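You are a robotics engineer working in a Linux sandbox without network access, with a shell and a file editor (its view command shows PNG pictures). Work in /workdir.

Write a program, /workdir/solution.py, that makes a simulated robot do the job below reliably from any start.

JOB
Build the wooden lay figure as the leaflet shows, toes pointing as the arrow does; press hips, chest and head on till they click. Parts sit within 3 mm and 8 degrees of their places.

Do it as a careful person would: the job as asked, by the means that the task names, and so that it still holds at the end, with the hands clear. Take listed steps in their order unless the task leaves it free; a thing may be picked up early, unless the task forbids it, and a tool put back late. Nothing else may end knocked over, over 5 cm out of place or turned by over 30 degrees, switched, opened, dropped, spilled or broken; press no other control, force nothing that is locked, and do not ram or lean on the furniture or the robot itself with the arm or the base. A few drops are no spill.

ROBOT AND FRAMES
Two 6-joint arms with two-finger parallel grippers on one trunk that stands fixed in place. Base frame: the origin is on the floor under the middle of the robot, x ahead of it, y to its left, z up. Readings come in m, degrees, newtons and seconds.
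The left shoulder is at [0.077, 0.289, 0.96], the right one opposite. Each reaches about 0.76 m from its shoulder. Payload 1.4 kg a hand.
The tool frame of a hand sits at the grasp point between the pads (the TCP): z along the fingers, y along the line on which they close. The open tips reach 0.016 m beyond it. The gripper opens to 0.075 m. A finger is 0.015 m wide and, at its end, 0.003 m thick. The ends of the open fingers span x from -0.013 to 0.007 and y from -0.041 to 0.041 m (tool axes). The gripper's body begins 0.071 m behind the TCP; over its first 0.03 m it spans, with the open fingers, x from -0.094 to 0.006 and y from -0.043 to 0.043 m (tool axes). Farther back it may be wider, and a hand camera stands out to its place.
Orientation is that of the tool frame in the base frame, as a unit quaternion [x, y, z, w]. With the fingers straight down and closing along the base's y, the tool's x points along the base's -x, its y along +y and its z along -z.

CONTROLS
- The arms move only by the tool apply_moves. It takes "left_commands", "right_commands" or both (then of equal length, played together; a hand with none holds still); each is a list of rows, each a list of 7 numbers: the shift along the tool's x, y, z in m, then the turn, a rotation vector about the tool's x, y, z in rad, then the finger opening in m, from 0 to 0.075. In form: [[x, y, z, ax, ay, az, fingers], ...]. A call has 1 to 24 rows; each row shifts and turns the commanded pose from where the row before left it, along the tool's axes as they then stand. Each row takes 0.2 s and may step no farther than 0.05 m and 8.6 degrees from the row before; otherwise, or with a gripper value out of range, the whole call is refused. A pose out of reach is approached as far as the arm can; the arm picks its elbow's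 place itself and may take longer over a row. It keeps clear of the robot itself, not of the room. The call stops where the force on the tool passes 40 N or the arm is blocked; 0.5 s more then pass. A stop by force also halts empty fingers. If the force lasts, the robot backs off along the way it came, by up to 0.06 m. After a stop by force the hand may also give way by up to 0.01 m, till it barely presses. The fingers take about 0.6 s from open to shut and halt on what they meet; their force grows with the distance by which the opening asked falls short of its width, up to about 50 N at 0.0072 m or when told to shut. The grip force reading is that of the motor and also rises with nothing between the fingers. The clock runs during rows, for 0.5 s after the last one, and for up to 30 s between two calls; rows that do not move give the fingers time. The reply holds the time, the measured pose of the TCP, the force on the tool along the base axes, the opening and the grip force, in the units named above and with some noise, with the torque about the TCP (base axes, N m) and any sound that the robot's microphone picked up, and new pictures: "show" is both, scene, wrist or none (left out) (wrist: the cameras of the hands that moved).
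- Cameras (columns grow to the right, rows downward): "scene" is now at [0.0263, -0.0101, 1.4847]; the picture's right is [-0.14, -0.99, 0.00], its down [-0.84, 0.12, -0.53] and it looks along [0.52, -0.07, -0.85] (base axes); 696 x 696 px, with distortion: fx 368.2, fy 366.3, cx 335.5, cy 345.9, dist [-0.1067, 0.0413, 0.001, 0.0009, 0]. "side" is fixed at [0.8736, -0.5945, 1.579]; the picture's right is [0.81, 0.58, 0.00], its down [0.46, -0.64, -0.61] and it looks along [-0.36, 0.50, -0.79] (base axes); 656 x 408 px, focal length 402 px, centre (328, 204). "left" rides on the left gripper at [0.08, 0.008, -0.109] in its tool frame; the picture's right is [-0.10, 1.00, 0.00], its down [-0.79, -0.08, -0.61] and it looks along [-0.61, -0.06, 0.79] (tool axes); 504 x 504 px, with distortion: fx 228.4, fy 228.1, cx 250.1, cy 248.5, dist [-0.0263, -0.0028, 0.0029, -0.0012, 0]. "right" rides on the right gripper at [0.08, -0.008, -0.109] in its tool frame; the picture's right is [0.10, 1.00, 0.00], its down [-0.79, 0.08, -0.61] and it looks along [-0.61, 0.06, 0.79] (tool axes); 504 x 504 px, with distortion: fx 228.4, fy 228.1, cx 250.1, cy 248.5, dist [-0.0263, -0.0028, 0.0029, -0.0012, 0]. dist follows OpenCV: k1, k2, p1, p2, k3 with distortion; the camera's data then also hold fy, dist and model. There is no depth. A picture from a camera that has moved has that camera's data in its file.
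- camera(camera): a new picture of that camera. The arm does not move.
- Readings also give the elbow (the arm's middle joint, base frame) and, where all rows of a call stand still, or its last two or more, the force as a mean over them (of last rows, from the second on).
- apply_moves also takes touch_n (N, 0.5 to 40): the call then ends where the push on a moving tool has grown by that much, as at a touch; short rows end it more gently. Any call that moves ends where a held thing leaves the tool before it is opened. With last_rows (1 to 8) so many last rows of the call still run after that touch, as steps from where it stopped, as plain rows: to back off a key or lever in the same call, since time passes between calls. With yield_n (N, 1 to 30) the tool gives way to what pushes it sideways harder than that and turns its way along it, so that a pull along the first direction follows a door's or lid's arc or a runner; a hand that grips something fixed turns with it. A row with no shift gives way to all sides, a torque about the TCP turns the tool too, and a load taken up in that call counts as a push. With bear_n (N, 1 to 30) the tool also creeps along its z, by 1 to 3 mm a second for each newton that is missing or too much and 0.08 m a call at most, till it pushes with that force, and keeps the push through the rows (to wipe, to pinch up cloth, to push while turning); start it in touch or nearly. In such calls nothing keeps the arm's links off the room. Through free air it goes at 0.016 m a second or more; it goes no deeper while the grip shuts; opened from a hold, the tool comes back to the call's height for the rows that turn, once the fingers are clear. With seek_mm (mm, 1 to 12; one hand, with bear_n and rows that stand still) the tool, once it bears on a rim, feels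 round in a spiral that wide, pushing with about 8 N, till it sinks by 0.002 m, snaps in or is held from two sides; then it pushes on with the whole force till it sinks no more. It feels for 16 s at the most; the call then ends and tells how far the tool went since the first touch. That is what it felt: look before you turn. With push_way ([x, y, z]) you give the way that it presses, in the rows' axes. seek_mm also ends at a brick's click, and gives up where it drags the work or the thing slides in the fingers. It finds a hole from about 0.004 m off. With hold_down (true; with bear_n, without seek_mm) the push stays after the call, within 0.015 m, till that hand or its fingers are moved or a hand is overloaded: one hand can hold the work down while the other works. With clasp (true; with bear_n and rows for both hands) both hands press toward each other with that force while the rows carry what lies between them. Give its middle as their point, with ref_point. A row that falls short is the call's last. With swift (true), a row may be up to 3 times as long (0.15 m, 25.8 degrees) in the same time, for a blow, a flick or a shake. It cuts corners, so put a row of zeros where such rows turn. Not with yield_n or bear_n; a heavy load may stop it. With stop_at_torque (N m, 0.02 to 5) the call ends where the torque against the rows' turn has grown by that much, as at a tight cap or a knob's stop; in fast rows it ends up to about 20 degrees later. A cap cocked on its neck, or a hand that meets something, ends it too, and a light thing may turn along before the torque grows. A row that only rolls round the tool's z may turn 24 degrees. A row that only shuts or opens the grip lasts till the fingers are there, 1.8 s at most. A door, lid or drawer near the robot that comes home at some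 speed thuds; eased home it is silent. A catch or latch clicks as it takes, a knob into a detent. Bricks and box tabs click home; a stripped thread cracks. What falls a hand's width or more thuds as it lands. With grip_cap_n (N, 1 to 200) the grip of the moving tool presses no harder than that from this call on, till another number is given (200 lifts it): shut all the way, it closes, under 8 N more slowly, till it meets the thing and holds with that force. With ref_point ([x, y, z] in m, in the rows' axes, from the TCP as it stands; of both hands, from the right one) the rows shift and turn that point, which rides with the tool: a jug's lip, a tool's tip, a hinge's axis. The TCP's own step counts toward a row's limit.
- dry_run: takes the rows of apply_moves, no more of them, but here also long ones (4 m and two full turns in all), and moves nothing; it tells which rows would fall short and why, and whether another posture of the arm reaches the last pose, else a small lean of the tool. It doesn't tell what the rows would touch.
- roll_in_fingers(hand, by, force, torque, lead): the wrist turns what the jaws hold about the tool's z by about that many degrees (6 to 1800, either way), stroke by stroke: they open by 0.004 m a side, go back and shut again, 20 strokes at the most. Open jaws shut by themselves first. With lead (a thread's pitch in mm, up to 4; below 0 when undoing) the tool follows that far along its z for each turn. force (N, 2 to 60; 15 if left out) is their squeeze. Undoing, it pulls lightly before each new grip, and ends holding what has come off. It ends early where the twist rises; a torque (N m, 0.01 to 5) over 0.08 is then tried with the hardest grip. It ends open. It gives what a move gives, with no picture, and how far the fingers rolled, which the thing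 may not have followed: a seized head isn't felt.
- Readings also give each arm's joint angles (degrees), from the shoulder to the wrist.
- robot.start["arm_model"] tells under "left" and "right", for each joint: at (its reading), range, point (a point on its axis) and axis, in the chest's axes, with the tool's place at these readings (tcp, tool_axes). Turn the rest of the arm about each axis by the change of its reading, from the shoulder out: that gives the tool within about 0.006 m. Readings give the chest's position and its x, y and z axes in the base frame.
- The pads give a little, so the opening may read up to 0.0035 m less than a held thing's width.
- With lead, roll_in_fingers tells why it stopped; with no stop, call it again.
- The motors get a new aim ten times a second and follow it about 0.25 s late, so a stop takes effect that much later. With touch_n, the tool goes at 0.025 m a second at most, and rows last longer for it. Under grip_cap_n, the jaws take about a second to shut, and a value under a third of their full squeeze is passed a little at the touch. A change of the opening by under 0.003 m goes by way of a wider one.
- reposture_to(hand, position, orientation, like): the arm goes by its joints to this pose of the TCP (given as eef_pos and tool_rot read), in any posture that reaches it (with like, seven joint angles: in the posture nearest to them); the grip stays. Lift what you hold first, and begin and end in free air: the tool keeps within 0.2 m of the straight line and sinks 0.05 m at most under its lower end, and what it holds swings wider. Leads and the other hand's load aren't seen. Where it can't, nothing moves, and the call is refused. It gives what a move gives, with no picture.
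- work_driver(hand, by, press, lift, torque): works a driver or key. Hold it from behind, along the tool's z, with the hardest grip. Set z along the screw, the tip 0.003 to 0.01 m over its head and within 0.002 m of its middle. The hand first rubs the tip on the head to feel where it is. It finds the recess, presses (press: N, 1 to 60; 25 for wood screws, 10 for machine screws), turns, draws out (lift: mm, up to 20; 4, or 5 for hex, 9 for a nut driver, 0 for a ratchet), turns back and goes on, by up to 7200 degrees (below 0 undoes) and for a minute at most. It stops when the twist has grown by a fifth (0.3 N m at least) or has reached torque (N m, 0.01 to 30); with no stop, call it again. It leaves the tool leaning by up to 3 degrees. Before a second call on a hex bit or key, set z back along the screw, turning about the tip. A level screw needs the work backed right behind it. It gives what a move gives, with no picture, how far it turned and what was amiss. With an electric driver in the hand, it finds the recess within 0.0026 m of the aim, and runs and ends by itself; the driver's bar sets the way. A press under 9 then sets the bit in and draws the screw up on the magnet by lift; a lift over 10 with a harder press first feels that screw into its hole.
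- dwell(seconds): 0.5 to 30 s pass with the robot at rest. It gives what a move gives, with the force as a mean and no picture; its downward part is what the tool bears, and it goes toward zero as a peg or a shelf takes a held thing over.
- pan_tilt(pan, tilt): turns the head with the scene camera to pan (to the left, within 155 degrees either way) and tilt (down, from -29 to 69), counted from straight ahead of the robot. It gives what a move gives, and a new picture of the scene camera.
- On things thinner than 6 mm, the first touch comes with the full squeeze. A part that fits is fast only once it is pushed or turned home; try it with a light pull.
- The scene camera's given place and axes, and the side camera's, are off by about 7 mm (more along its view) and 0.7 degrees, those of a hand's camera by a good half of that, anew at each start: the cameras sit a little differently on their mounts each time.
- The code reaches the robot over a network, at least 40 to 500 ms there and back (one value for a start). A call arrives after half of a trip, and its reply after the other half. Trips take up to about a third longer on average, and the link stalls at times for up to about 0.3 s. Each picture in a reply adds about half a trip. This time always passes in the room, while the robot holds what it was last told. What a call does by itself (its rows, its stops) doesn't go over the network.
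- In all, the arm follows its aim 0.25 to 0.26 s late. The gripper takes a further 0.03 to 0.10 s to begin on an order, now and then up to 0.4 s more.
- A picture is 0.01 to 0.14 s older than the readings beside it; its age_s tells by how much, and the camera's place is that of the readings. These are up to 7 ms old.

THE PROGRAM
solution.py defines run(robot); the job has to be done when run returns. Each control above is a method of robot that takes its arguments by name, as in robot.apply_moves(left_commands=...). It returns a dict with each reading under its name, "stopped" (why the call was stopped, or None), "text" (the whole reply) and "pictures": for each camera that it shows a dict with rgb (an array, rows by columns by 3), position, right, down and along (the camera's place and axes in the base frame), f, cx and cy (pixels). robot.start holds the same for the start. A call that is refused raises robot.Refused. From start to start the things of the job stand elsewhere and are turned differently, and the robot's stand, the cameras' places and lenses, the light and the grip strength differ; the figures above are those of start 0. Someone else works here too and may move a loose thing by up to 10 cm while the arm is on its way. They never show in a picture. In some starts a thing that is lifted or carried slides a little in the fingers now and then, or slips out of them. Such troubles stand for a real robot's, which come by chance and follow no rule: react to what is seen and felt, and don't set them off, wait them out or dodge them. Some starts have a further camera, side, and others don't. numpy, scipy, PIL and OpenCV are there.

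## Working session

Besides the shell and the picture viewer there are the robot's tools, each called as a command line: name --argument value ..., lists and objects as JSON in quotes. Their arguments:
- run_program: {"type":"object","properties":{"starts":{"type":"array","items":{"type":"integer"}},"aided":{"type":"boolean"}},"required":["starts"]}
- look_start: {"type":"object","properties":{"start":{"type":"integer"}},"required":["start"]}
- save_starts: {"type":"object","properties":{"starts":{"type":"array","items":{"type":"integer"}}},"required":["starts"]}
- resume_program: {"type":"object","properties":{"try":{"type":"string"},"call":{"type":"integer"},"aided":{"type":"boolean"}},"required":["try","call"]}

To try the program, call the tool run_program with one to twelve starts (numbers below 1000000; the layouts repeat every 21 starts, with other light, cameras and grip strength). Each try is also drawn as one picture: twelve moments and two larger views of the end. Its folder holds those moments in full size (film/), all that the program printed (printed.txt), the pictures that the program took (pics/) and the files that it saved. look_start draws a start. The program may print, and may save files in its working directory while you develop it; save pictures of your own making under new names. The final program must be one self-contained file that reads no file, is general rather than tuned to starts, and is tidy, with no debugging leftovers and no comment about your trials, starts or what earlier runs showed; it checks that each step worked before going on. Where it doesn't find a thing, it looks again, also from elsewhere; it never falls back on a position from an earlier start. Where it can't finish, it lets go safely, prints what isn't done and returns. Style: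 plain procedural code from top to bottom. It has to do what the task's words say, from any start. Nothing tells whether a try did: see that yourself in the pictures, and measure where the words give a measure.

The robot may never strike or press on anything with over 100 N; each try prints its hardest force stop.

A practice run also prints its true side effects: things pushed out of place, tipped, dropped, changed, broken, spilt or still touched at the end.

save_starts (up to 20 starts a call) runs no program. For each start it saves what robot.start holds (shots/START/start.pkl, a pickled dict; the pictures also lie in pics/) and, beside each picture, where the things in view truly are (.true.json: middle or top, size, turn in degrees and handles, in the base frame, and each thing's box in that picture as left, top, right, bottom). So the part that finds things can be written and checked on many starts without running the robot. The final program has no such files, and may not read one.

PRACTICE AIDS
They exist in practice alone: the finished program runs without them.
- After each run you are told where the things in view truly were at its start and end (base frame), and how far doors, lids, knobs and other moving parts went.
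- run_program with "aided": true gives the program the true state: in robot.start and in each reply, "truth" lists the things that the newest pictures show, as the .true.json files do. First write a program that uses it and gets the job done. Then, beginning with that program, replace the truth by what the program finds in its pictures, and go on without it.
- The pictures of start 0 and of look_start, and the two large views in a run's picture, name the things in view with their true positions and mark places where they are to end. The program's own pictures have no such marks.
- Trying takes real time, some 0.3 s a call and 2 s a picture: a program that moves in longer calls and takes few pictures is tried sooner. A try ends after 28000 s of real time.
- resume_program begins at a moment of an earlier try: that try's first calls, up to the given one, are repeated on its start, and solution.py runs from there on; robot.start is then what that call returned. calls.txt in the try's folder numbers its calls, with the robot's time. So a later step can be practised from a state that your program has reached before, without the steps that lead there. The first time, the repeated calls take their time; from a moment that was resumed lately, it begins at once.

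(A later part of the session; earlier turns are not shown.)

run_program --starts '[21,23,29,31,32,33,34,35,36,37,39,40]'

```text
start 21: the program ran to its end; ended at 2072 s after 905 calls; force stops 0; side effects: none; picture: runs/032_start21/film.png
truly, at the start (base frame, m): figure stand middle [0.558, 0.063, 0.82], turned 174.0 degrees; waist ball middle [0.474, -0.109, 0.746], turned 147.0 degrees; wooden foot middle [0.448, 0.022, 0.745], turned -137.0 degrees; wooden shin middle [0.455, 0.082, 0.763], turned 85.0 degrees; knee ball middle [0.453, -0.067, 0.746], turned 142.0 degrees; wooden thigh middle [0.462, 0.282, 0.766], turned -128.0 degrees; wooden upper arm middle [0.402, -0.265, 0.76], turned 102.0 degrees; wooden forearm middle [0.68, -0.273, 0.756], turned 101.0 degrees; wooden hand middle [0.734, -0.27, 0.753], turned -39.0 degrees; wooden foot middle [0.625, -0.253, 0.745], turned -4.0 degrees; wooden shin middle [0.697, -0.132, 0.763], turned 93.0 degrees; knee ball middle [0.388, -0.069, 0.746], turned 2.0 degrees; wooden thigh middle [0.468, 0.19, 0.766], turned 153.0 degrees; wooden upper arm middle [0.405, -0.353, 0.76], turned 118.0 degrees; wooden forearm middle [0.412, -0.099, 0.756], turned 77.0 degrees; wooden hand middle [0.754, -0.302, 0.753], turned 118.0 degrees
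truly, at the end (base frame, m): figure stand middle [0.426, -0.003, 0.82], turned 89.0 degrees; waist ball middle [0.426, -0.003, 0.926], turned 159.0 degrees; wooden foot middle [0.435, 0.015, 0.765], turned 89.0 degrees; wooden shin middle [0.426, 0.015, 0.796], turned 113.0 degrees; knee ball middle [0.426, -0.021, 0.828], turned -139.0 degrees; wooden thigh middle [0.426, -0.021, 0.862], turned 175.0 degrees; wooden upper arm middle [0.425, 0.044, 1.002], turned 135.0 degrees; wooden forearm middle [0.426, -0.068, 1.036], turned 134.0 degrees; wooden hand middle [0.426, -0.083, 1.064], turned 91.0 degrees; wooden foot middle [0.434, -0.021, 0.765], turned 91.0 degrees; wooden shin middle [0.425, -0.021, 0.796], turned 97.0 degrees; knee ball middle [0.426, 0.015, 0.828], turned -20.0 degrees; wooden thigh middle [0.426, 0.015, 0.862], turned 122.0 degrees; wooden upper arm middle [0.426, -0.05, 1.002], turned -177.0 degrees; wooden forearm middle [0.425, 0.062, 1.036], turned 96.0 degrees; wooden hand middle [0.426, 0.078, 1.064], turned 93.0 degrees
Setback: the fingers do not get to the foot
The figure is built.

start 23: the program ran to its end; ended at 1967 s after 746 calls; force stops 1, the hardest at 40 N; side effects: none; picture: runs/032_start23/film.png
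truly, at the start (base frame, m): figure stand middle [0.514, 0.059, 0.82], turned 91.0 degrees; waist ball middle [0.436, -0.445, 0.746], turned -164.0 degrees; wooden foot middle [0.394, 0.12, 0.745], turned -19.0 degrees; wooden shin middle [0.56, -0.12, 0.763], turned 167.0 degrees; knee ball middle [0.647, 0.019, 0.746], turned -37.0 degrees; wooden thigh middle [0.451, 0.374, 0.766], turned -96.0 degrees; wooden upper arm middle [0.42, 0.041, 0.76], turned -8.0 degrees; wooden forearm middle [0.424, -0.232, 0.756], turned 115.0 degrees; wooden hand middle [0.49, -0.268, 0.753], turned -87.0 degrees; wooden foot middle [0.562, 0.405, 0.738], turned 52.0 degrees; wooden shin middle [0.369, -0.087, 0.763], turned -92.0 degrees; knee ball middle [0.633, 0.186, 0.746], turned -139.0 degrees; wooden thigh middle [0.5, 0.346, 0.766], turned -166.0 degrees; wooden upper arm middle [0.549, -0.359, 0.76], turned 122.0 degrees; wooden forearm middle [0.592, -0.389, 0.756], turned -147.0 degrees; wooden hand middle [0.508, -0.348, 0.753], turned -103.0 degrees
truly, at the end (base frame, m): figure stand middle [0.429, 0.01, 0.82], turned 90.0 degrees; waist ball middle [0.436, -0.445, 0.746], turned -164.0 degrees; wooden foot middle [0.437, 0.028, 0.765], turned 89.0 degrees; wooden shin middle [0.56, -0.12, 0.763], turned 167.0 degrees; knee ball middle [0.647, 0.019, 0.746], turned -37.0 degrees; wooden thigh middle [0.451, 0.374, 0.766], turned -97.0 degrees; wooden upper arm middle [0.414, 0.243, 0.76], turned 20.0 degrees; wooden forearm middle [0.424, -0.232, 0.756], turned 115.0 degrees; wooden hand middle [0.49, -0.268, 0.753], turned -87.0 degrees; wooden foot middle [0.491, 0.245, 0.747], turned -113.0 degrees; wooden shin middle [0.369, -0.087, 0.763], turned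 -92.0 degrees; knee ball middle [0.633, 0.186, 0.746], turned -139.0 degrees; wooden thigh middle [0.501, 0.346, 0.766], turned -168.0 degrees; wooden upper arm middle [0.549, -0.359, 0.76], turned 122.0 degrees; wooden forearm middle [0.592, -0.389, 0.756], turned -147.0 degrees; wooden hand middle [0.508, -0.348, 0.753], turned -103.0 degrees
Setback: the fingers do not get to the foot
Setback: stopped in row 1 (left hand): the held thing left the tool; the commanded pose is now the measured one
Setback: the fingers did not shut on the foot
Setback: the fingers do not get to the foot
Setback: stopped in row 4 (left hand): the force on the tool passed its limit at 40 N (the readings are from after the stop); the commanded pose is now the measured one
Setback: the fingers do not get to the foot
Setback: the foot is held too awkwardly
Setback: the foot is held too awkwardly
Not done: foot: not on; shin: not on; shin: not on; knee: not on; knee: not on; thigh: not on; thigh: not on; hips: not on; waist: not on; chest: not on; head: not on; upper arm: not on; upper arm: not on; forearm: not on; forearm: not on; hand: not on; hand: not on

start 29: the program ran to its end; ended at 2342 s after 990 calls; force stops 0; side effects: none; picture: runs/032_start29/film.png
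truly, at the start (base frame, m): figure stand middle [0.656, 0.095, 0.82], turned -93.0 degrees; waist ball middle [0.636, -0.192, 0.746], turned 34.0 degrees; wooden foot middle [0.531, 0.348, 0.745], turned -23.0 degrees; wooden shin middle [0.487, 0.243, 0.763], turned 8.0 degrees; knee ball middle [0.415, 0.261, 0.746], turned -138.0 degrees; wooden thigh middle [0.447, 0.326, 0.766], turned 45.0 degrees; wooden upper arm middle [0.701, -0.25, 0.76], turned -118.0 degrees; wooden forearm middle [0.759, -0.118, 0.756], turned -89.0 degrees; wooden hand middle [0.558, -0.41, 0.753], turned 120.0 degrees; wooden foot middle [0.544, -0.045, 0.745], turned 132.0 degrees; wooden shin middle [0.423, -0.113, 0.763], turned 135.0 degrees; knee ball middle [0.48, 0.032, 0.746], turned 2.0 degrees; wooden thigh middle [0.49, -0.008, 0.766], turned -72.0 degrees; wooden upper arm middle [0.463, -0.507, 0.751], turned 180.0 degrees; wooden forearm middle [0.687, -0.2, 0.756], turned 130.0 degrees; wooden hand middle [0.511, -0.419, 0.753], turned 152.0 degrees
truly, at the end (base frame, m): figure stand middle [0.466, 0.014, 0.82], turned -93.0 degrees; waist ball middle [0.466, 0.014, 0.926], turned 45.0 degrees; wooden foot middle [0.459, 0.032, 0.765], turned -93.0 degrees; wooden shin middle [0.467, 0.032, 0.796], turned -53.0 degrees; knee ball middle [0.468, 0.033, 0.828], turned 168.0 degrees; wooden thigh middle [0.467, 0.032, 0.862], turned -13.0 degrees; wooden upper arm middle [0.463, -0.033, 1.002], turned -92.0 degrees; wooden forearm middle [0.47, 0.079, 1.036], turned -74.0 degrees; wooden hand middle [0.461, -0.066, 1.064], turned -87.0 degrees; wooden foot middle [0.456, -0.003, 0.765], turned -95.0 degrees; wooden shin middle [0.465, -0.004, 0.796], turned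 177.0 degrees; wooden thigh middle [0.465, -0.004, 0.862], turned -58.0 degrees; wooden upper arm middle [0.469, 0.061, 1.002], turned -88.0 degrees; wooden forearm middle [0.461, -0.051, 1.036], turned 117.0 degrees; wooden hand middle [0.472, 0.095, 1.064], turned -89.0 degrees; hip block middle [0.466, 0.014, 0.918], turned -94.0 degrees
Setback: the foot cannot be found
Setback: the foot cannot be found
Setback: the foot cannot be found
Setback: the fingers do not get to the knee
Setback: the fingers do not get to the knee
Setback: the fingers do not get to the forearm
The figure is built.

start 31: the program ran to its end; ended at 2700 s after 1077 calls; force stops 0; side effects: none; picture: runs/032_start31/film.png
truly, at the start (base frame, m): figure stand middle [0.419, -0.057, 0.82], turned -133.0 degrees; waist ball middle [0.407, -0.51, 0.74], turned 68.0 degrees; wooden foot middle [0.579, -0.049, 0.745], turned -50.0 degrees; wooden shin middle [0.611, -0.114, 0.763], turned -31.0 degrees; knee ball middle [0.497, 0.119, 0.746], turned 149.0 degrees; wooden thigh middle [0.439, 0.199, 0.766], turned -127.0 degrees; wooden upper arm middle [0.502, 0.068, 0.76], turned -170.0 degrees; wooden forearm middle [0.497, -0.344, 0.756], turned -162.0 degrees; wooden hand middle [0.63, -0.212, 0.753], turned -144.0 degrees; wooden foot middle [0.555, 0.027, 0.745], turned -163.0 degrees; wooden shin middle [0.618, 0.212, 0.763], turned -95.0 degrees; knee ball middle [0.506, 0.325, 0.746], turned 180.0 degrees; wooden thigh middle [0.542, 0.194, 0.766], turned 162.0 degrees; wooden upper arm middle [0.627, -0.176, 0.76], turned 119.0 degrees; wooden forearm middle [0.381, -0.46, 0.756], turned -3.0 degrees; wooden hand middle [0.476, -0.507, 0.745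], turned -153.0 degrees
truly, at the end (base frame, m): figure stand middle [0.41, -0.001, 0.82], turned -88.0 degrees; waist ball middle [0.409, -0.001, 0.926], turned -150.0 degrees; wooden foot middle [0.401, -0.019, 0.765], turned -88.0 degrees; wooden shin middle [0.41, -0.019, 0.796], turned -1.0 degrees; knee ball middle [0.41, -0.018, 0.828], turned 85.0 degrees; wooden thigh middle [0.41, -0.019, 0.862], turned -142.0 degrees; wooden upper arm middle [0.407, 0.046, 1.002], turned -157.0 degrees; wooden forearm middle [0.413, -0.066, 1.036], turned -139.0 degrees; wooden hand middle [0.414, -0.081, 1.064], turned -87.0 degrees; wooden foot middle [0.399, 0.018, 0.765], turned -91.0 degrees; wooden shin middle [0.409, 0.017, 0.796], turned -98.0 degrees; knee ball middle [0.409, 0.017, 0.828], turned 109.0 degrees; wooden thigh middle [0.409, 0.017, 0.862], turned 134.0 degrees; wooden upper arm middle [0.412, -0.048, 1.002], turned 103.0 degrees; wooden forearm middle [0.406, 0.064, 1.036], turned 71.0 degrees; wooden hand middle [0.405, 0.08, 1.064], turned -78.0 degrees
Setback: the fingers do not get to the knee
The figure is built.

start 32: the program ran to its end; ended at 2179 s after 881 calls; force stops 0; side effects: none; picture: runs/032_start32/film.png
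truly, at the start (base frame, m): figure stand middle [0.575, -0.12, 0.82], turned -180.0 degrees; waist ball middle [0.607, -0.582, 0.737], turned -65.0 degrees; wooden foot middle [0.381, 0.269, 0.745], turned 55.0 degrees; wooden shin middle [0.4, -0.178, 0.763], turned 178.0 degrees; knee ball middle [0.446, -0.073, 0.746], turned -123.0 degrees; wooden thigh middle [0.563, 0.18, 0.766], turned 20.0 degrees; wooden upper arm middle [0.593, -0.335, 0.76], turned 143.0 degrees; wooden forearm middle [0.444, -0.158, 0.756], turned 4.0 degrees; wooden hand middle [0.458, -0.363, 0.753], turned 96.0 degrees; wooden foot middle [0.674, -0.215, 0.745], turned -10.0 degrees; wooden shin middle [0.453, -0.119, 0.763], turned 152.0 degrees; knee ball middle [0.625, 0.124, 0.746], turned -36.0 degrees; wooden thigh middle [0.404, 0.084, 0.766], turned -72.0 degrees; wooden upper arm middle [0.615, -0.494, 0.76], turned -15.0 degrees; wooden forearm middle [0.366, -0.514, 0.756], turned -3.0 degrees; wooden hand middle [0.368, -0.378, 0.753], turned -104.0 degrees
truly, at the end (base frame, m): figure stand middle [0.424, -0.002, 0.82], turned -89.0 degrees; waist ball middle [0.424, -0.002, 0.926], turned 8.0 degrees; wooden foot middle [0.414, 0.016, 0.765], turned -89.0 degrees; wooden shin middle [0.424, 0.016, 0.796], turned -125.0 degrees; knee ball middle [0.424, -0.02, 0.828], turned -127.0 degrees; wooden thigh middle [0.424, 0.016, 0.862], turned -14.0 degrees; wooden upper arm middle [0.423, 0.045, 1.002], turned -165.0 degrees; wooden forearm middle [0.423, 0.063, 1.036], turned 40.0 degrees; wooden hand middle [0.423, 0.078, 1.064], turned 93.0 degrees; wooden foot middle [0.415, -0.021, 0.765], turned -89.0 degrees; wooden shin middle [0.424, -0.02, 0.796],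 turned 147.0 degrees; knee ball middle [0.424, 0.015, 0.828], turned -35.0 degrees; wooden thigh middle [0.424, -0.021, 0.862], turned -70.0 degrees; wooden upper arm middle [0.424, -0.05, 1.002], turned -6.0 degrees; wooden forearm middle [0.424, -0.068, 1.036], turned 46.0 degrees; wooden hand middle [0.425, -0.083, 1.064], turned 93.0 degrees
Setback: the fingers do not get to the foot
The figure is built.

start 33: the program ran to its end; ended at 2059 s after 904 calls; force stops 0; side effects: none; picture: runs/032_start33/film.png
truly, at the start (base frame, m): figure stand middle [0.407, 0.089, 0.82], turned 41.0 degrees; waist ball middle [0.542, -0.007, 0.746], turned -73.0 degrees; wooden foot middle [0.515, 0.369, 0.745], turned -157.0 degrees; wooden shin middle [0.43, 0.459, 0.763], turned 109.0 degrees; knee ball middle [0.529, 0.156, 0.746], turned 20.0 degrees; wooden thigh middle [0.497, 0.245, 0.766], turned -83.0 degrees; wooden upper arm middle [0.547, 0.069, 0.76], turned 103.0 degrees; wooden forearm middle [0.399, -0.371, 0.736], turned -2.0 degrees; wooden hand middle [0.679, -0.171, 0.753], turned 49.0 degrees; wooden foot middle [0.41, 0.369, 0.745], turned 29.0 degrees; wooden shin middle [0.33, 0.463, 0.763], turned -179.0 degrees; knee ball middle [0.372, 0.297, 0.746], turned -7.0 degrees; wooden thigh middle [0.46, 0.359, 0.766], turned 144.0 degrees; wooden upper arm middle [0.415, -0.243, 0.76], turned 75.0 degrees; wooden forearm middle [0.435, -0.377, 0.747], turned 164.0 degrees; wooden hand middle [0.521, -0.299, 0.753], turned -55.0 degrees
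truly, at the end (base frame, m): figure stand middle [0.4, 0.005, 0.82], turned 90.0 degrees; waist ball middle [0.4, 0.005, 0.926], turned -84.0 degrees; wooden foot middle [0.409, 0.023, 0.765], turned 92.0 degrees; wooden shin middle [0.4, 0.023, 0.796], turned 21.0 degrees; knee ball middle [0.4, -0.012, 0.828], turned -35.0 degrees; wooden thigh middle [0.4, -0.013, 0.862], turned -127.0 degrees; wooden upper arm middle [0.4, 0.052, 1.002], turned 134.0 degrees; wooden forearm middle [0.401, -0.06, 1.036], turned 41.0 degrees; wooden hand middle [0.4, 0.086, 1.064], turned 92.0 degrees; wooden foot middle [0.409, -0.012, 0.765], turned 91.0 degrees; wooden shin middle [0.4, -0.013, 0.796], turned -143.0 degrees; knee ball middle [0.401, 0.024, 0.828], turned -53.0 degrees; wooden thigh middle [0.4, 0.024, 0.862], turned 115.0 degrees; wooden upper arm middle [0.401, -0.042, 1.002], turned 93.0 degrees; wooden forearm middle [0.4, 0.071, 1.036], turned -134.0 degrees; wooden hand middle [0.4, -0.075, 1.064], turned 87.0 degrees
Setback: the foot did not find its rod
Setback: the foot is not where it should be
The figure is built.

start 34: the program ran to its end; ended at 2031 s after 764 calls; force stops 0; side effects: none; picture: runs/032_start34/film.png
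truly, at the start (base frame, m): figure stand middle [0.424, -0.026, 0.82], turned -85.0 degrees; waist ball middle [0.449, -0.315, 0.746], turned -1.0 degrees; wooden foot middle [0.408, 0.294, 0.745], turned -54.0 degrees; wooden shin middle [0.546, 0.263, 0.763], turned 7.0 degrees; knee ball middle [0.513, 0.382, 0.746], turned -61.0 degrees; wooden thigh middle [0.559, 0.335, 0.766], turned -136.0 degrees; wooden upper arm middle [0.427, 0.152, 0.76], turned 140.0 degrees; wooden forearm middle [0.646, -0.417, 0.756], turned -78.0 degrees; wooden hand middle [0.539, -0.2, 0.753], turned 19.0 degrees; wooden foot middle [0.476, 0.155, 0.745], turned 138.0 degrees; wooden shin middle [0.556, 0.18, 0.763], turned -73.0 degrees; knee ball middle [0.658, 0.186, 0.746], turned 55.0 degrees; wooden thigh middle [0.605, 0.256, 0.766], turned 24.0 degrees; wooden upper arm middle [0.588, -0.39, 0.76], turned 105.0 degrees; wooden forearm middle [0.428, -0.39, 0.756], turned -116.0 degrees; wooden hand middle [0.655, -0.386, 0.753], turned -25.0 degrees
truly, at the end (base frame, m): figure stand middle [0.431, 0.001, 0.82], turned -90.0 degrees; waist ball middle [0.431, 0.001, 0.926], turned 51.0 degrees; wooden foot middle [0.422, 0.019, 0.765], turned -92.0 degrees; wooden shin middle [0.431, -0.018, 0.796], turned 50.0 degrees; knee ball middle [0.431, 0.019, 0.828], turned -150.0 degrees; wooden thigh middle [0.431, -0.018, 0.862], turned 168.0 degrees; wooden upper arm middle [0.431, 0.048, 1.002], turned 139.0 degrees; wooden forearm middle [0.432, -0.065, 1.036], turned -94.0 degrees; wooden hand middle [0.432, -0.08, 1.064], turned 96.0 degrees; wooden foot middle [0.422, -0.017, 0.765], turned -91.0 degrees; wooden shin middle [0.431, 0.018, 0.796], turned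 -91.0 degrees; knee ball middle [0.431, -0.017, 0.828], turned 91.0 degrees; wooden thigh middle [0.431, 0.018, 0.862], turned -22.0 degrees; wooden upper arm middle [0.431, -0.047, 1.002], turned 134.0 degrees; wooden forearm middle [0.43, 0.066, 1.036], turned -76.0 degrees; wooden hand middle [0.43, 0.081, 1.064], turned -91.0 degrees
The figure is built.

start 35: the program ran to its end; ended at 1297 s after 565 calls; force stops 0; side effects: none; picture: runs/032_start35/film.png
truly, at the start (base frame, m): figure stand middle [0.509, -0.048, 0.82], turned 74.0 degrees; waist ball middle [0.574, -0.458, 0.741], turned 144.0 degrees; wooden foot middle [0.458, 0.065, 0.745], turned 124.0 degrees; wooden shin middle [0.525, 0.291, 0.763], turned 143.0 degrees; knee ball middle [0.309, -0.042, 0.746], turned -16.0 degrees; wooden thigh middle [0.595, 0.077, 0.766], turned -63.0 degrees; wooden upper arm middle [0.457, -0.459, 0.751], turned 8.0 degrees; wooden forearm middle [0.317, -0.175, 0.756], turned -63.0 degrees; wooden hand middle [0.594, -0.413, 0.753], turned 102.0 degrees; wooden foot middle [0.329, 0.138, 0.745], turned 46.0 degrees; wooden shin middle [0.357, 0.062, 0.763], turned 75.0 degrees; knee ball middle [0.553, 0.233, 0.746], turned 79.0 degrees; wooden thigh middle [0.556, 0.153, 0.766], turned -168.0 degrees; wooden upper arm middle [0.599, -0.154, 0.76], turned 53.0 degrees; wooden hand middle [0.54, -0.174, 0.753], turned -81.0 degrees; hip block middle [0.425, -0.167, 0.767], turned -3.0 degrees
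truly, at the end (base frame, m): figure stand middle [0.418, -0.006, 0.82], turned 89.0 degrees; waist ball middle [0.424, -0.004, 0.946], turned -137.0 degrees; wooden foot middle [0.427, -0.024, 0.765], turned 89.0 degrees; wooden shin middle [0.419, 0.012, 0.796], turned 127.0 degrees; knee ball middle [0.418, -0.025, 0.828], turned 6.0 degrees; wooden thigh middle [0.418, -0.024, 0.862], turned -85.0 degrees; wooden upper arm middle [0.457, -0.459, 0.751], turned 8.0 degrees; wooden forearm middle [0.317, -0.175, 0.756], turned -63.0 degrees; wooden hand middle [0.594, -0.413, 0.753], turned 102.0 degrees; wooden foot middle [0.428, 0.012, 0.765], turned 89.0 degrees; wooden shin middle [0.418, -0.024, 0.796], turned 50.0 degrees; knee ball middle [0.419, 0.012, 0.828], turned 8.0 degrees; wooden thigh middle [0.419, 0.012, 0.862], turned 155.0 degrees; wooden upper arm middle [0.599, -0.154, 0.76], turned 53.0 degrees; wooden forearm middle [0.518, -0.379, 0.756], turned 104.0 degrees; wooden hand middle [0.54, -0.174, 0.753], turned -81.0 degrees
Setback: the waist is not where it should be
Setback: the waist is not where it should be
EXC AttributeError("'NoneType' object has no attribute 'parent'")

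start 36: the program ran to its end; ended at 2257 s after 943 calls; force stops 0; side effects: lf chest is still touched; lf head is still touched; lf hand0 does not stay where it was left; lf upper arm1 does not stay where it was left; lf chest does not stay where it was left; lf hand1 does not stay where it was left; picture: runs/032_start36/film.png
truly, at the start (base frame, m): figure stand middle [0.594, -0.015, 0.82], turned -91.0 degrees; waist ball middle [0.562, -0.406, 0.746], turned -110.0 degrees; wooden foot middle [0.595, 0.192, 0.745], turned 150.0 degrees; wooden shin middle [0.492, 0.404, 0.763], turned -52.0 degrees; knee ball middle [0.472, 0.036, 0.746], turned 164.0 degrees; wooden thigh middle [0.425, 0.185, 0.766], turned -155.0 degrees; wooden upper arm middle [0.694, -0.393, 0.76], turned -81.0 degrees; wooden forearm middle [0.584, -0.159, 0.756], turned 127.0 degrees; wooden hand middle [0.468, -0.403, 0.753], turned -117.0 degrees; wooden foot middle [0.437, 0.388, 0.745], turned -23.0 degrees; wooden shin middle [0.406, 0.028, 0.763], turned -180.0 degrees; knee ball middle [0.607, 0.073, 0.746], turned 26.0 degrees; wooden thigh middle [0.5, 0.191, 0.766], turned -98.0 degrees; wooden upper arm middle [0.399, -0.181, 0.76], turned -8.0 degrees; wooden forearm middle [0.623, -0.177, 0.756], turned 164.0 degrees; wooden hand middle [0.559, -0.098, 0.753], turned -4.0 degrees
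truly, at the end (base frame, m): figure stand middle [0.431, -0.018, 0.825], turned -120.0 degrees; waist ball middle [0.417, -0.001, 0.93], turned -96.0 degrees; wooden foot middle [0.415, -0.034, 0.771], turned -120.0 degrees; wooden shin middle [0.441, -0.005, 0.8], turned -127.0 degrees; knee ball middle [0.44, -0.002, 0.832], turned 36.0 degrees; wooden thigh middle [0.421, -0.03, 0.868], turned 175.0 degrees; wooden upper arm middle [0.366, -0.018, 1.001], turned -1.0 degrees; wooden forearm middle [0.411, 0.088, 1.022], turned 150.0 degrees; wooden hand middle [0.326, -0.028, 1.059], turned -82.0 degrees; wooden foot middle [0.433, -0.003, 0.769], turned -119.0 degrees; wooden shin middle [0.422, -0.036, 0.803], turned 128.0 degrees; knee ball middle [0.422, -0.033, 0.834], turned -79.0 degrees; wooden thigh middle [0.439, 0.001, 0.866], turned -161.0 degrees; wooden upper arm middle [0.414, 0.062, 0.993], turned 7.0 degrees; wooden forearm middle [0.345, -0.023, 1.033], turned -165.0 degrees; wooden hand middle [0.409, 0.11, 1.045], turned -132.0 degrees
Setback: the foot cannot be found
Setback: the fingers do not get to the hand
Setback: the left arm did not arrive
Setback: row 1 steps farther than a row can; nothing moved
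Setback: row 1 steps farther than a row can; nothing moved
Setback: row 1 steps farther than a row can; nothing moved
Setback: row 1 steps farther than a row can; nothing moved
Setback: row 1 steps farther than a row can; nothing moved
Setback: row 1 steps farther than a row can; nothing moved
Setback: row 1 steps farther than a row can; nothing moved
Setback: row 1 steps farther than a row can; nothing moved
Setback: row 1 steps farther than a row can; nothing moved
Not done: hand: may not sit right; a joint of the trunk has not clicked

start 37: the program ran to its end; ended at 1744 s after 729 calls; force stops 0; side effects: none; picture: runs/032_start37/film.png
truly, at the start (base frame, m): figure stand middle [0.443, 0.004, 0.82], turned -34.0 degrees; waist ball middle [0.504, -0.155, 0.746], turned -30.0 degrees; wooden foot middle [0.198, 0.12, 0.745], turned 152.0 degrees; wooden shin middle [0.473, 0.2, 0.763], turned 28.0 degrees; knee ball middle [0.527, 0.125, 0.746], turned 30.0 degrees; wooden thigh middle [0.224, 0.074, 0.766], turned -70.0 degrees; wooden upper arm middle [0.622, -0.195, 0.76], turned -114.0 degrees; wooden forearm middle [0.545, -0.036, 0.756], turned 71.0 degrees; wooden hand middle [0.49, -0.196, 0.753], turned 163.0 degrees; wooden foot middle [0.378, 0.095, 0.745], turned 98.0 degrees; wooden shin middle [0.389, 0.21, 0.763], turned 44.0 degrees; knee ball middle [0.572, 0.14, 0.746], turned -157.0 degrees; wooden thigh middle [0.301, 0.025, 0.766], turned 126.0 degrees; wooden upper arm middle [0.77, -0.111, 0.76], turned -57.0 degrees; wooden forearm middle [0.631, -0.274, 0.756], turned -39.0 degrees; wooden hand middle [0.566, -0.156, 0.753], turned 101.0 degrees
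truly, at the end (base frame, m): figure stand middle [0.413, 0.001, 0.82], turned -90.0 degrees; waist ball middle [0.413, 0.001, 0.926], turned -21.0 degrees; wooden foot middle [0.405, 0.019, 0.765], turned -91.0 degrees; wooden shin middle [0.414, 0.019, 0.796], turned -22.0 degrees; knee ball middle [0.413, -0.017, 0.828], turned -14.0 degrees; wooden thigh middle [0.414, -0.017, 0.862], turned -36.0 degrees; wooden upper arm middle [0.622, -0.195, 0.76], turned -114.0 degrees; wooden forearm middle [0.545, -0.036, 0.756], turned 71.0 degrees; wooden hand middle [0.49, -0.196, 0.753], turned 163.0 degrees; wooden foot middle [0.405, -0.017, 0.765], turned -91.0 degrees; wooden shin middle [0.413, -0.017, 0.796], turned 10.0 degrees; knee ball middle [0.414, 0.019, 0.828], turned 174.0 degrees; wooden thigh middle [0.414, 0.019, 0.862], turned 127.0 degrees; wooden upper arm middle [0.407, 0.234, 0.76], turned -36.0 degrees; wooden forearm middle [0.631, -0.274, 0.756], turned -39.0 degrees; wooden hand middle [0.566, -0.156, 0.753], turned 101.0 degrees
Setback: the foot is held too awkwardly
Setback: the fingers do not get to the foot
Setback: no grip takes the head to its place
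Setback: no grip takes the head to its place
Setback: no grip takes the head to its place
Setback: no grip takes the head to its place
Setback: no grip takes the head to its place
Setback: no grip takes the head to its place
Setback: no grip takes the head to its place
Setback: no grip takes the head to its place
Not done: head: not on; upper arm: not on; upper arm: not on; forearm: not on; forearm: not on; hand: not on; hand: not on

start 39: the program ran to its end; ended at 2652 s after 991 calls; force stops 0; side effects: none; picture: runs/032_start39/film.png
truly, at the start (base frame, m): figure stand middle [0.55, 0.104, 0.82], turned 147.0 degrees; waist ball middle [0.48, -0.398, 0.746], turned -31.0 degrees; wooden foot middle [0.409, 0.108, 0.745], turned 179.0 degrees; wooden shin middle [0.351, -0.061, 0.763], turned -148.0 degrees; knee ball middle [0.476, 0.398, 0.746], turned 22.0 degrees; wooden thigh middle [0.533, 0.424, 0.766], turned 56.0 degrees; wooden upper arm middle [0.531, -0.284, 0.76], turned -147.0 degrees; wooden forearm middle [0.361, 0.008, 0.756], turned -104.0 degrees; wooden hand middle [0.64, -0.299, 0.753], turned -81.0 degrees; wooden foot middle [0.625, -0.098, 0.745], turned -45.0 degrees; wooden shin middle [0.413, 0.028, 0.763], turned 154.0 degrees; knee ball middle [0.416, 0.211, 0.746], turned -77.0 degrees; wooden thigh middle [0.393, 0.299, 0.766], turned 158.0 degrees; wooden upper arm middle [0.359, -0.153, 0.76], turned -101.0 degrees; wooden forearm middle [0.396, -0.219, 0.756], turned 72.0 degrees; wooden hand middle [0.512, -0.066, 0.753], turned 12.0 degrees
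truly, at the end (base frame, m): figure stand middle [0.434, 0.0, 0.82], turned 92.0 degrees; waist ball middle [0.434, 0.0, 0.926], turned -4.0 degrees; wooden foot middle [0.444, -0.017, 0.765], turned 96.0 degrees; wooden shin middle [0.434, 0.019, 0.796], turned -146.0 degrees; knee ball middle [0.434, 0.019, 0.828], turned 38.0 degrees; wooden thigh middle [0.434, 0.018, 0.862], turned -2.0 degrees; wooden upper arm middle [0.436, -0.047, 1.002], turned -124.0 degrees; wooden forearm middle [0.437, -0.065, 1.036], turned -153.0 degrees; wooden hand middle [0.431, 0.081, 1.064], turned -87.0 degrees; wooden foot middle [0.443, 0.018, 0.765], turned 92.0 degrees; wooden shin middle [0.435, -0.018, 0.796], turned 174.0 degrees; knee ball middle [0.435, -0.018, 0.828], turned -105.0 degrees; wooden thigh middle [0.435, -0.018, 0.862], turned 86.0 degrees; wooden upper arm middle [0.433, 0.047, 1.002], turned -16.0 degrees; wooden forearm middle [0.432, 0.065, 1.035], turned 85.0 degrees; wooden hand middle [0.437, -0.08, 1.064], turned -85.0 degrees
Setback: the foot is held too awkwardly
Setback: the fingers do not get to the knee
Setback: the fingers do not get to the waist
The figure is built.

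start 40: the program ran to its end; ended at 2119 s after 958 calls; force stops 0; side effects: lf hand1 is still touched; picture: runs/032_start40/film.png
truly, at the start (base frame, m): figure stand middle [0.581, -0.057, 0.82], turned 175.0 degrees; waist ball middle [0.735, -0.102, 0.746], turned 132.0 degrees; wooden foot middle [0.675, 0.13, 0.745], turned -175.0 degrees; wooden shin middle [0.406, -0.035, 0.763], turned -158.0 degrees; knee ball middle [0.439, 0.053, 0.746], turned -26.0 degrees; wooden thigh middle [0.488, 0.366, 0.766], turned -7.0 degrees; wooden upper arm middle [0.467, -0.381, 0.76], turned 131.0 degrees; wooden forearm middle [0.577, -0.397, 0.756], turned 110.0 degrees; wooden hand middle [0.496, -0.201, 0.753], turned -34.0 degrees; wooden foot middle [0.622, 0.132, 0.745], turned -127.0 degrees; wooden shin middle [0.514, 0.258, 0.763], turned 80.0 degrees; knee ball middle [0.676, 0.212, 0.746], turned -74.0 degrees; wooden thigh middle [0.44, 0.155, 0.766], turned 1.0 degrees; wooden upper arm middle [0.421, -0.139, 0.76], turned 122.0 degrees; wooden forearm middle [0.438, -0.203, 0.756], turned -77.0 degrees; wooden hand middle [0.553, -0.35, 0.753], turned 33.0 degrees
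truly, at the end (base frame, m): figure stand middle [0.456, -0.01, 0.82], turned -91.0 degrees; waist ball middle [0.462, -0.01, 0.925], turned 123.0 degrees; wooden foot middle [0.447, 0.008, 0.765], turned -90.0 degrees; wooden shin middle [0.455, -0.028, 0.796], turned -170.0 degrees; knee ball middle [0.456, -0.028, 0.828], turned 19.0 degrees; wooden thigh middle [0.456, 0.008, 0.862], turned -69.0 degrees; wooden upper arm middle [0.473, -0.057, 1.0], turned -177.0 degrees; wooden forearm middle [0.479, -0.075, 1.034], turned 131.0 degrees; wooden hand middle [0.496, -0.201, 0.753], turned -34.0 degrees; wooden foot middle [0.446, -0.028, 0.765], turned -91.0 degrees; wooden shin middle [0.456, 0.008, 0.796], turned 35.0 degrees; knee ball middle [0.456, 0.008, 0.828], turned -97.0 degrees; wooden thigh middle [0.456, -0.028, 0.862], turned 25.0 degrees; wooden upper arm middle [0.474, 0.037, 1.0], turned 135.0 degrees; wooden forearm middle [0.48, 0.055, 1.034], turned -39.0 degrees; wooden hand middle [0.551, -0.106, 0.772], turned 46.0 degrees
Setback: the fingers do not get to the knee
Setback: no grip takes the waist to its place
Setback: no grip takes the waist to its place
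Setback: no grip takes the waist to its place
Setback: no grip takes the waist to its place
Setback: no grip takes the waist to its place
Setback: no grip takes the waist to its place
Setback: the hand did not find its rod
Setback: the right arm did not arrive
Setback: the right arm did not arrive
Setback: the right arm did not arrive
Setback: the right arm did not arrive
Setback: the right arm did not arrive
Setback: the right arm did not arrive
Setback: the right arm did not arrive
Setback: the right arm did not arrive
Setback: the right arm did not arrive
Setback: the right arm did not arrive
Not done: hand: not on; hand: not on; a joint of the trunk has not clicked
```

```bash
cd /workdir; cat tools/g.sh; grep -n "CAUGHT\|EXC\|SOUND\|sound" runs/032_start23/log/trace.txt | cut -c1-200; cat dev/hooks.py
```

```text
#!/bin/bash
# tools/g.sh RUN FROM TO [grep -v pattern]
awk -v a=$2 -v b=$3 '{n=substr($0,2,4)+0} n>=a && n<=b' /workdir/runs/$1/log/trace.txt | grep -Ev "${4:-stock| found }" | sed -E 's/ cpu *[0-9]+//; s/ +/ /g; s/^\[ ?/[/' | uniq | cut -c1-${W:-140}
141:[ 214    574s cpu 140] CAUGHT the fingers do not get to the foot
215:[ 358    959s cpu 236] CAUGHT stopped in row 1 (left hand): the held thing left the tool; the commanded pose is now the measured one
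227:[ 376   1008s cpu 245] CAUGHT the fingers did not shut on the foot
274:[ 463   1230s cpu 287] CAUGHT the fingers do not get to the foot
278:[ 464   1231s cpu 287] CAUGHT stopped in row 4 (left hand): the force on the tool passed its limit at 40 N (the readings are from after the stop); the commanded pose is now the measured one
322:[ 537   1426s cpu 338] CAUGHT the fingers do not get to the foot
387:[ 662   1740s cpu 405] CAUGHT the foot is held too awkwardly
430:[ 738   1948s cpu 461] CAUGHT the foot is held too awkwardly


# ==== development hooks (not part of the final program) ====
import pickle as _pk, time as _tm, os as _os, sys as _sys, traceback as _tb
cv2.setNumThreads(1)
np.set_printoptions(precision=2, suppress=True, linewidth=220, legacy='1.25')
_D = Record(n=0, depth=0, save=True, t0=_tm.time(), snap=0, out=_sys.stdout)
def trace(*a):
    print(f"[{_D.n:4d} {getattr(world, 'reply', {}).get('time', 0):6.0f}s cpu{_tm.process_time():4.0f}]" + '  ' * _D.depth, *a, flush=True, file=_D.out)
def trace_low(thing, shown, share):
    if share < .6: trace('  stock', thing.kind, shown, round(share, 2))
class _Timeout(BaseException): pass
class _Logged:
    def __init__(s, robot):
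        s.robot, s.start, s.Refused = robot, robot.start, robot.Refused; _os.makedirs('log', exist_ok=True); s.keep('start', {}, robot.start)
    def keep(s, name, kw, r):
        if not _D.save: return
        e = {k: v for k, v in r.items() if k != 'pictures'}
        e['pictures'] = {c: dict(p, rgb=cv2.imencode('.png', np.ascontiguousarray(p['rgb'], np.uint8))[1]) for c, p in (r.get('pictures') or {}).items() if c != 'side'}
        _pk.dump((name, kw, e), open(f'log/{_D.n:04d}.pkl', 'wb'))
    def __getattr__(s, name):
        def call(**kw):
            if _tm.time() - _D.t0 > 5000: raise _Timeout()
            r = getattr(s.robot, name)(**kw); _D.n += 1; s.keep(name, kw, r)
            snd = [l for l in r.get('text', '').split('\n') if 'sound' in l or 'heard' in l]
            if snd or r.get('stopped'): trace('   ', snd, r.get('stopped'))
            return r
        return call
def _snapshot(name, args):
    if _D.save:
        _pk.dump(({k: v for k, v in vars(world).items() if k not in ('robot', 'reply')}, args), open(f'log/{_D.n:04d}_{name}.snap', 'wb'))
def _say(a):
    if hasattr(a, 'kind') and hasattr(a, 'state'): return f'{a.kind}@{np.round(pose(a)[:3, 3], 3).tolist()}' + (f' lean{np.degrees(np.arccos(np.clip(pose(a)[2, 2], -1, 1))):.0f}')
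    if hasattr(a, 'hold'): return f"{a.hand} cost {a.cost:.1f} tilt {np.degrees(np.arccos(np.clip(-a.hold[2, 2], -1, 1))):.0f}" + (' REST' if a.rest is not None else '')
    if hasattr(a, 'length'): return f'{a.kind} seat {np.round(pose(a)[:3, 3], 3).tolist()}'
    return a if isinstance(a, str) else ''
def _wrap(name):
    f = globals()[name]
    def g(*a, **k):
        trace(name, *[_say(x) for x in a]) if name != 'add_part' else None; _snapshot(name, a); _D.depth += 1
        try: return f(*a, **k)
        except Setback as e: trace('SETBACK', e); raise
        except ValueError: _tb.print_exc(file=_D.out); raise
        finally: _D.depth -= 1
    globals()[name] = g
for _n in ('survey', 'place_stand', 'add_part', 'pick', 'put_down', 'thread', 'recover', 'take_stock', 'set_aside', 'mend', 'inspect', 'seat', 'press', 'make_room'):
    if _n in globals(): _wrap(_n)
def _draw(v, k=1.5):
    im = cv2.resize((255 * (v.rgb[..., ::-1] / 255.) ** .7).astype(np.uint8), None, fx=k, fy=k, interpolation=cv2.INTER_CUBIC)
    for f in features(v) + fingertips(v):
        for p in np.round(((f.pixels + .5) * k - .5) * 16).astype(np.int32): cv2.circle(im, (int(p[0]), int(p[1])), 9, (0, 255, 0) if f.material is not None else (255, 0, 255), -1, cv2.LINE_AA, 4)
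    return im[::-1, ::-1] if v.camera != 'scene' else im
_refit = refit
def refit(views, *doubts, **k):
    try: return _refit(views, *doubts, **k)
    finally:
        trace('  fit', '+'.join(v.camera[0] for v in views), *[f'{t.kind} {support(t, views)[0]:.0f}/{support(t, views)[1]:.2f}' for t, _ in doubts], *[f'open {world.opening[h] * 1e3:.1f}' for h in HANDS if held(h)])
        for v in views:
            place_camera(v); cv2.imwrite(f'log/{_D.n:04d}_{v.camera}.jpg', _draw(v))
_survey = survey
def survey():
    _survey(); trace(*[_say(t) if t.state != 'lost' else t.kind + ' LOST' for t in world.things])
    for h in HANDS: trace(h, world.x[six(OFFSETS[h])] / DEG, world.x[six(TOOLS[h])][:3] * 1e3)
_run = run
def run(robot):
    if _D.save: _os.makedirs('log', exist_ok=True); _D.out = open('log/trace.txt', 'w')
    try: _run(_Logged(robot))
    except (Exception, _Timeout) as e: _tb.print_exc(file=_D.out); print('EXC', repr(e)[:150])
    import resource; trace('end; real', round(_tm.time() - _D.t0), 'MB', resource.getrusage(resource.RUSAGE_SELF).ru_maxrss // 1024)
```

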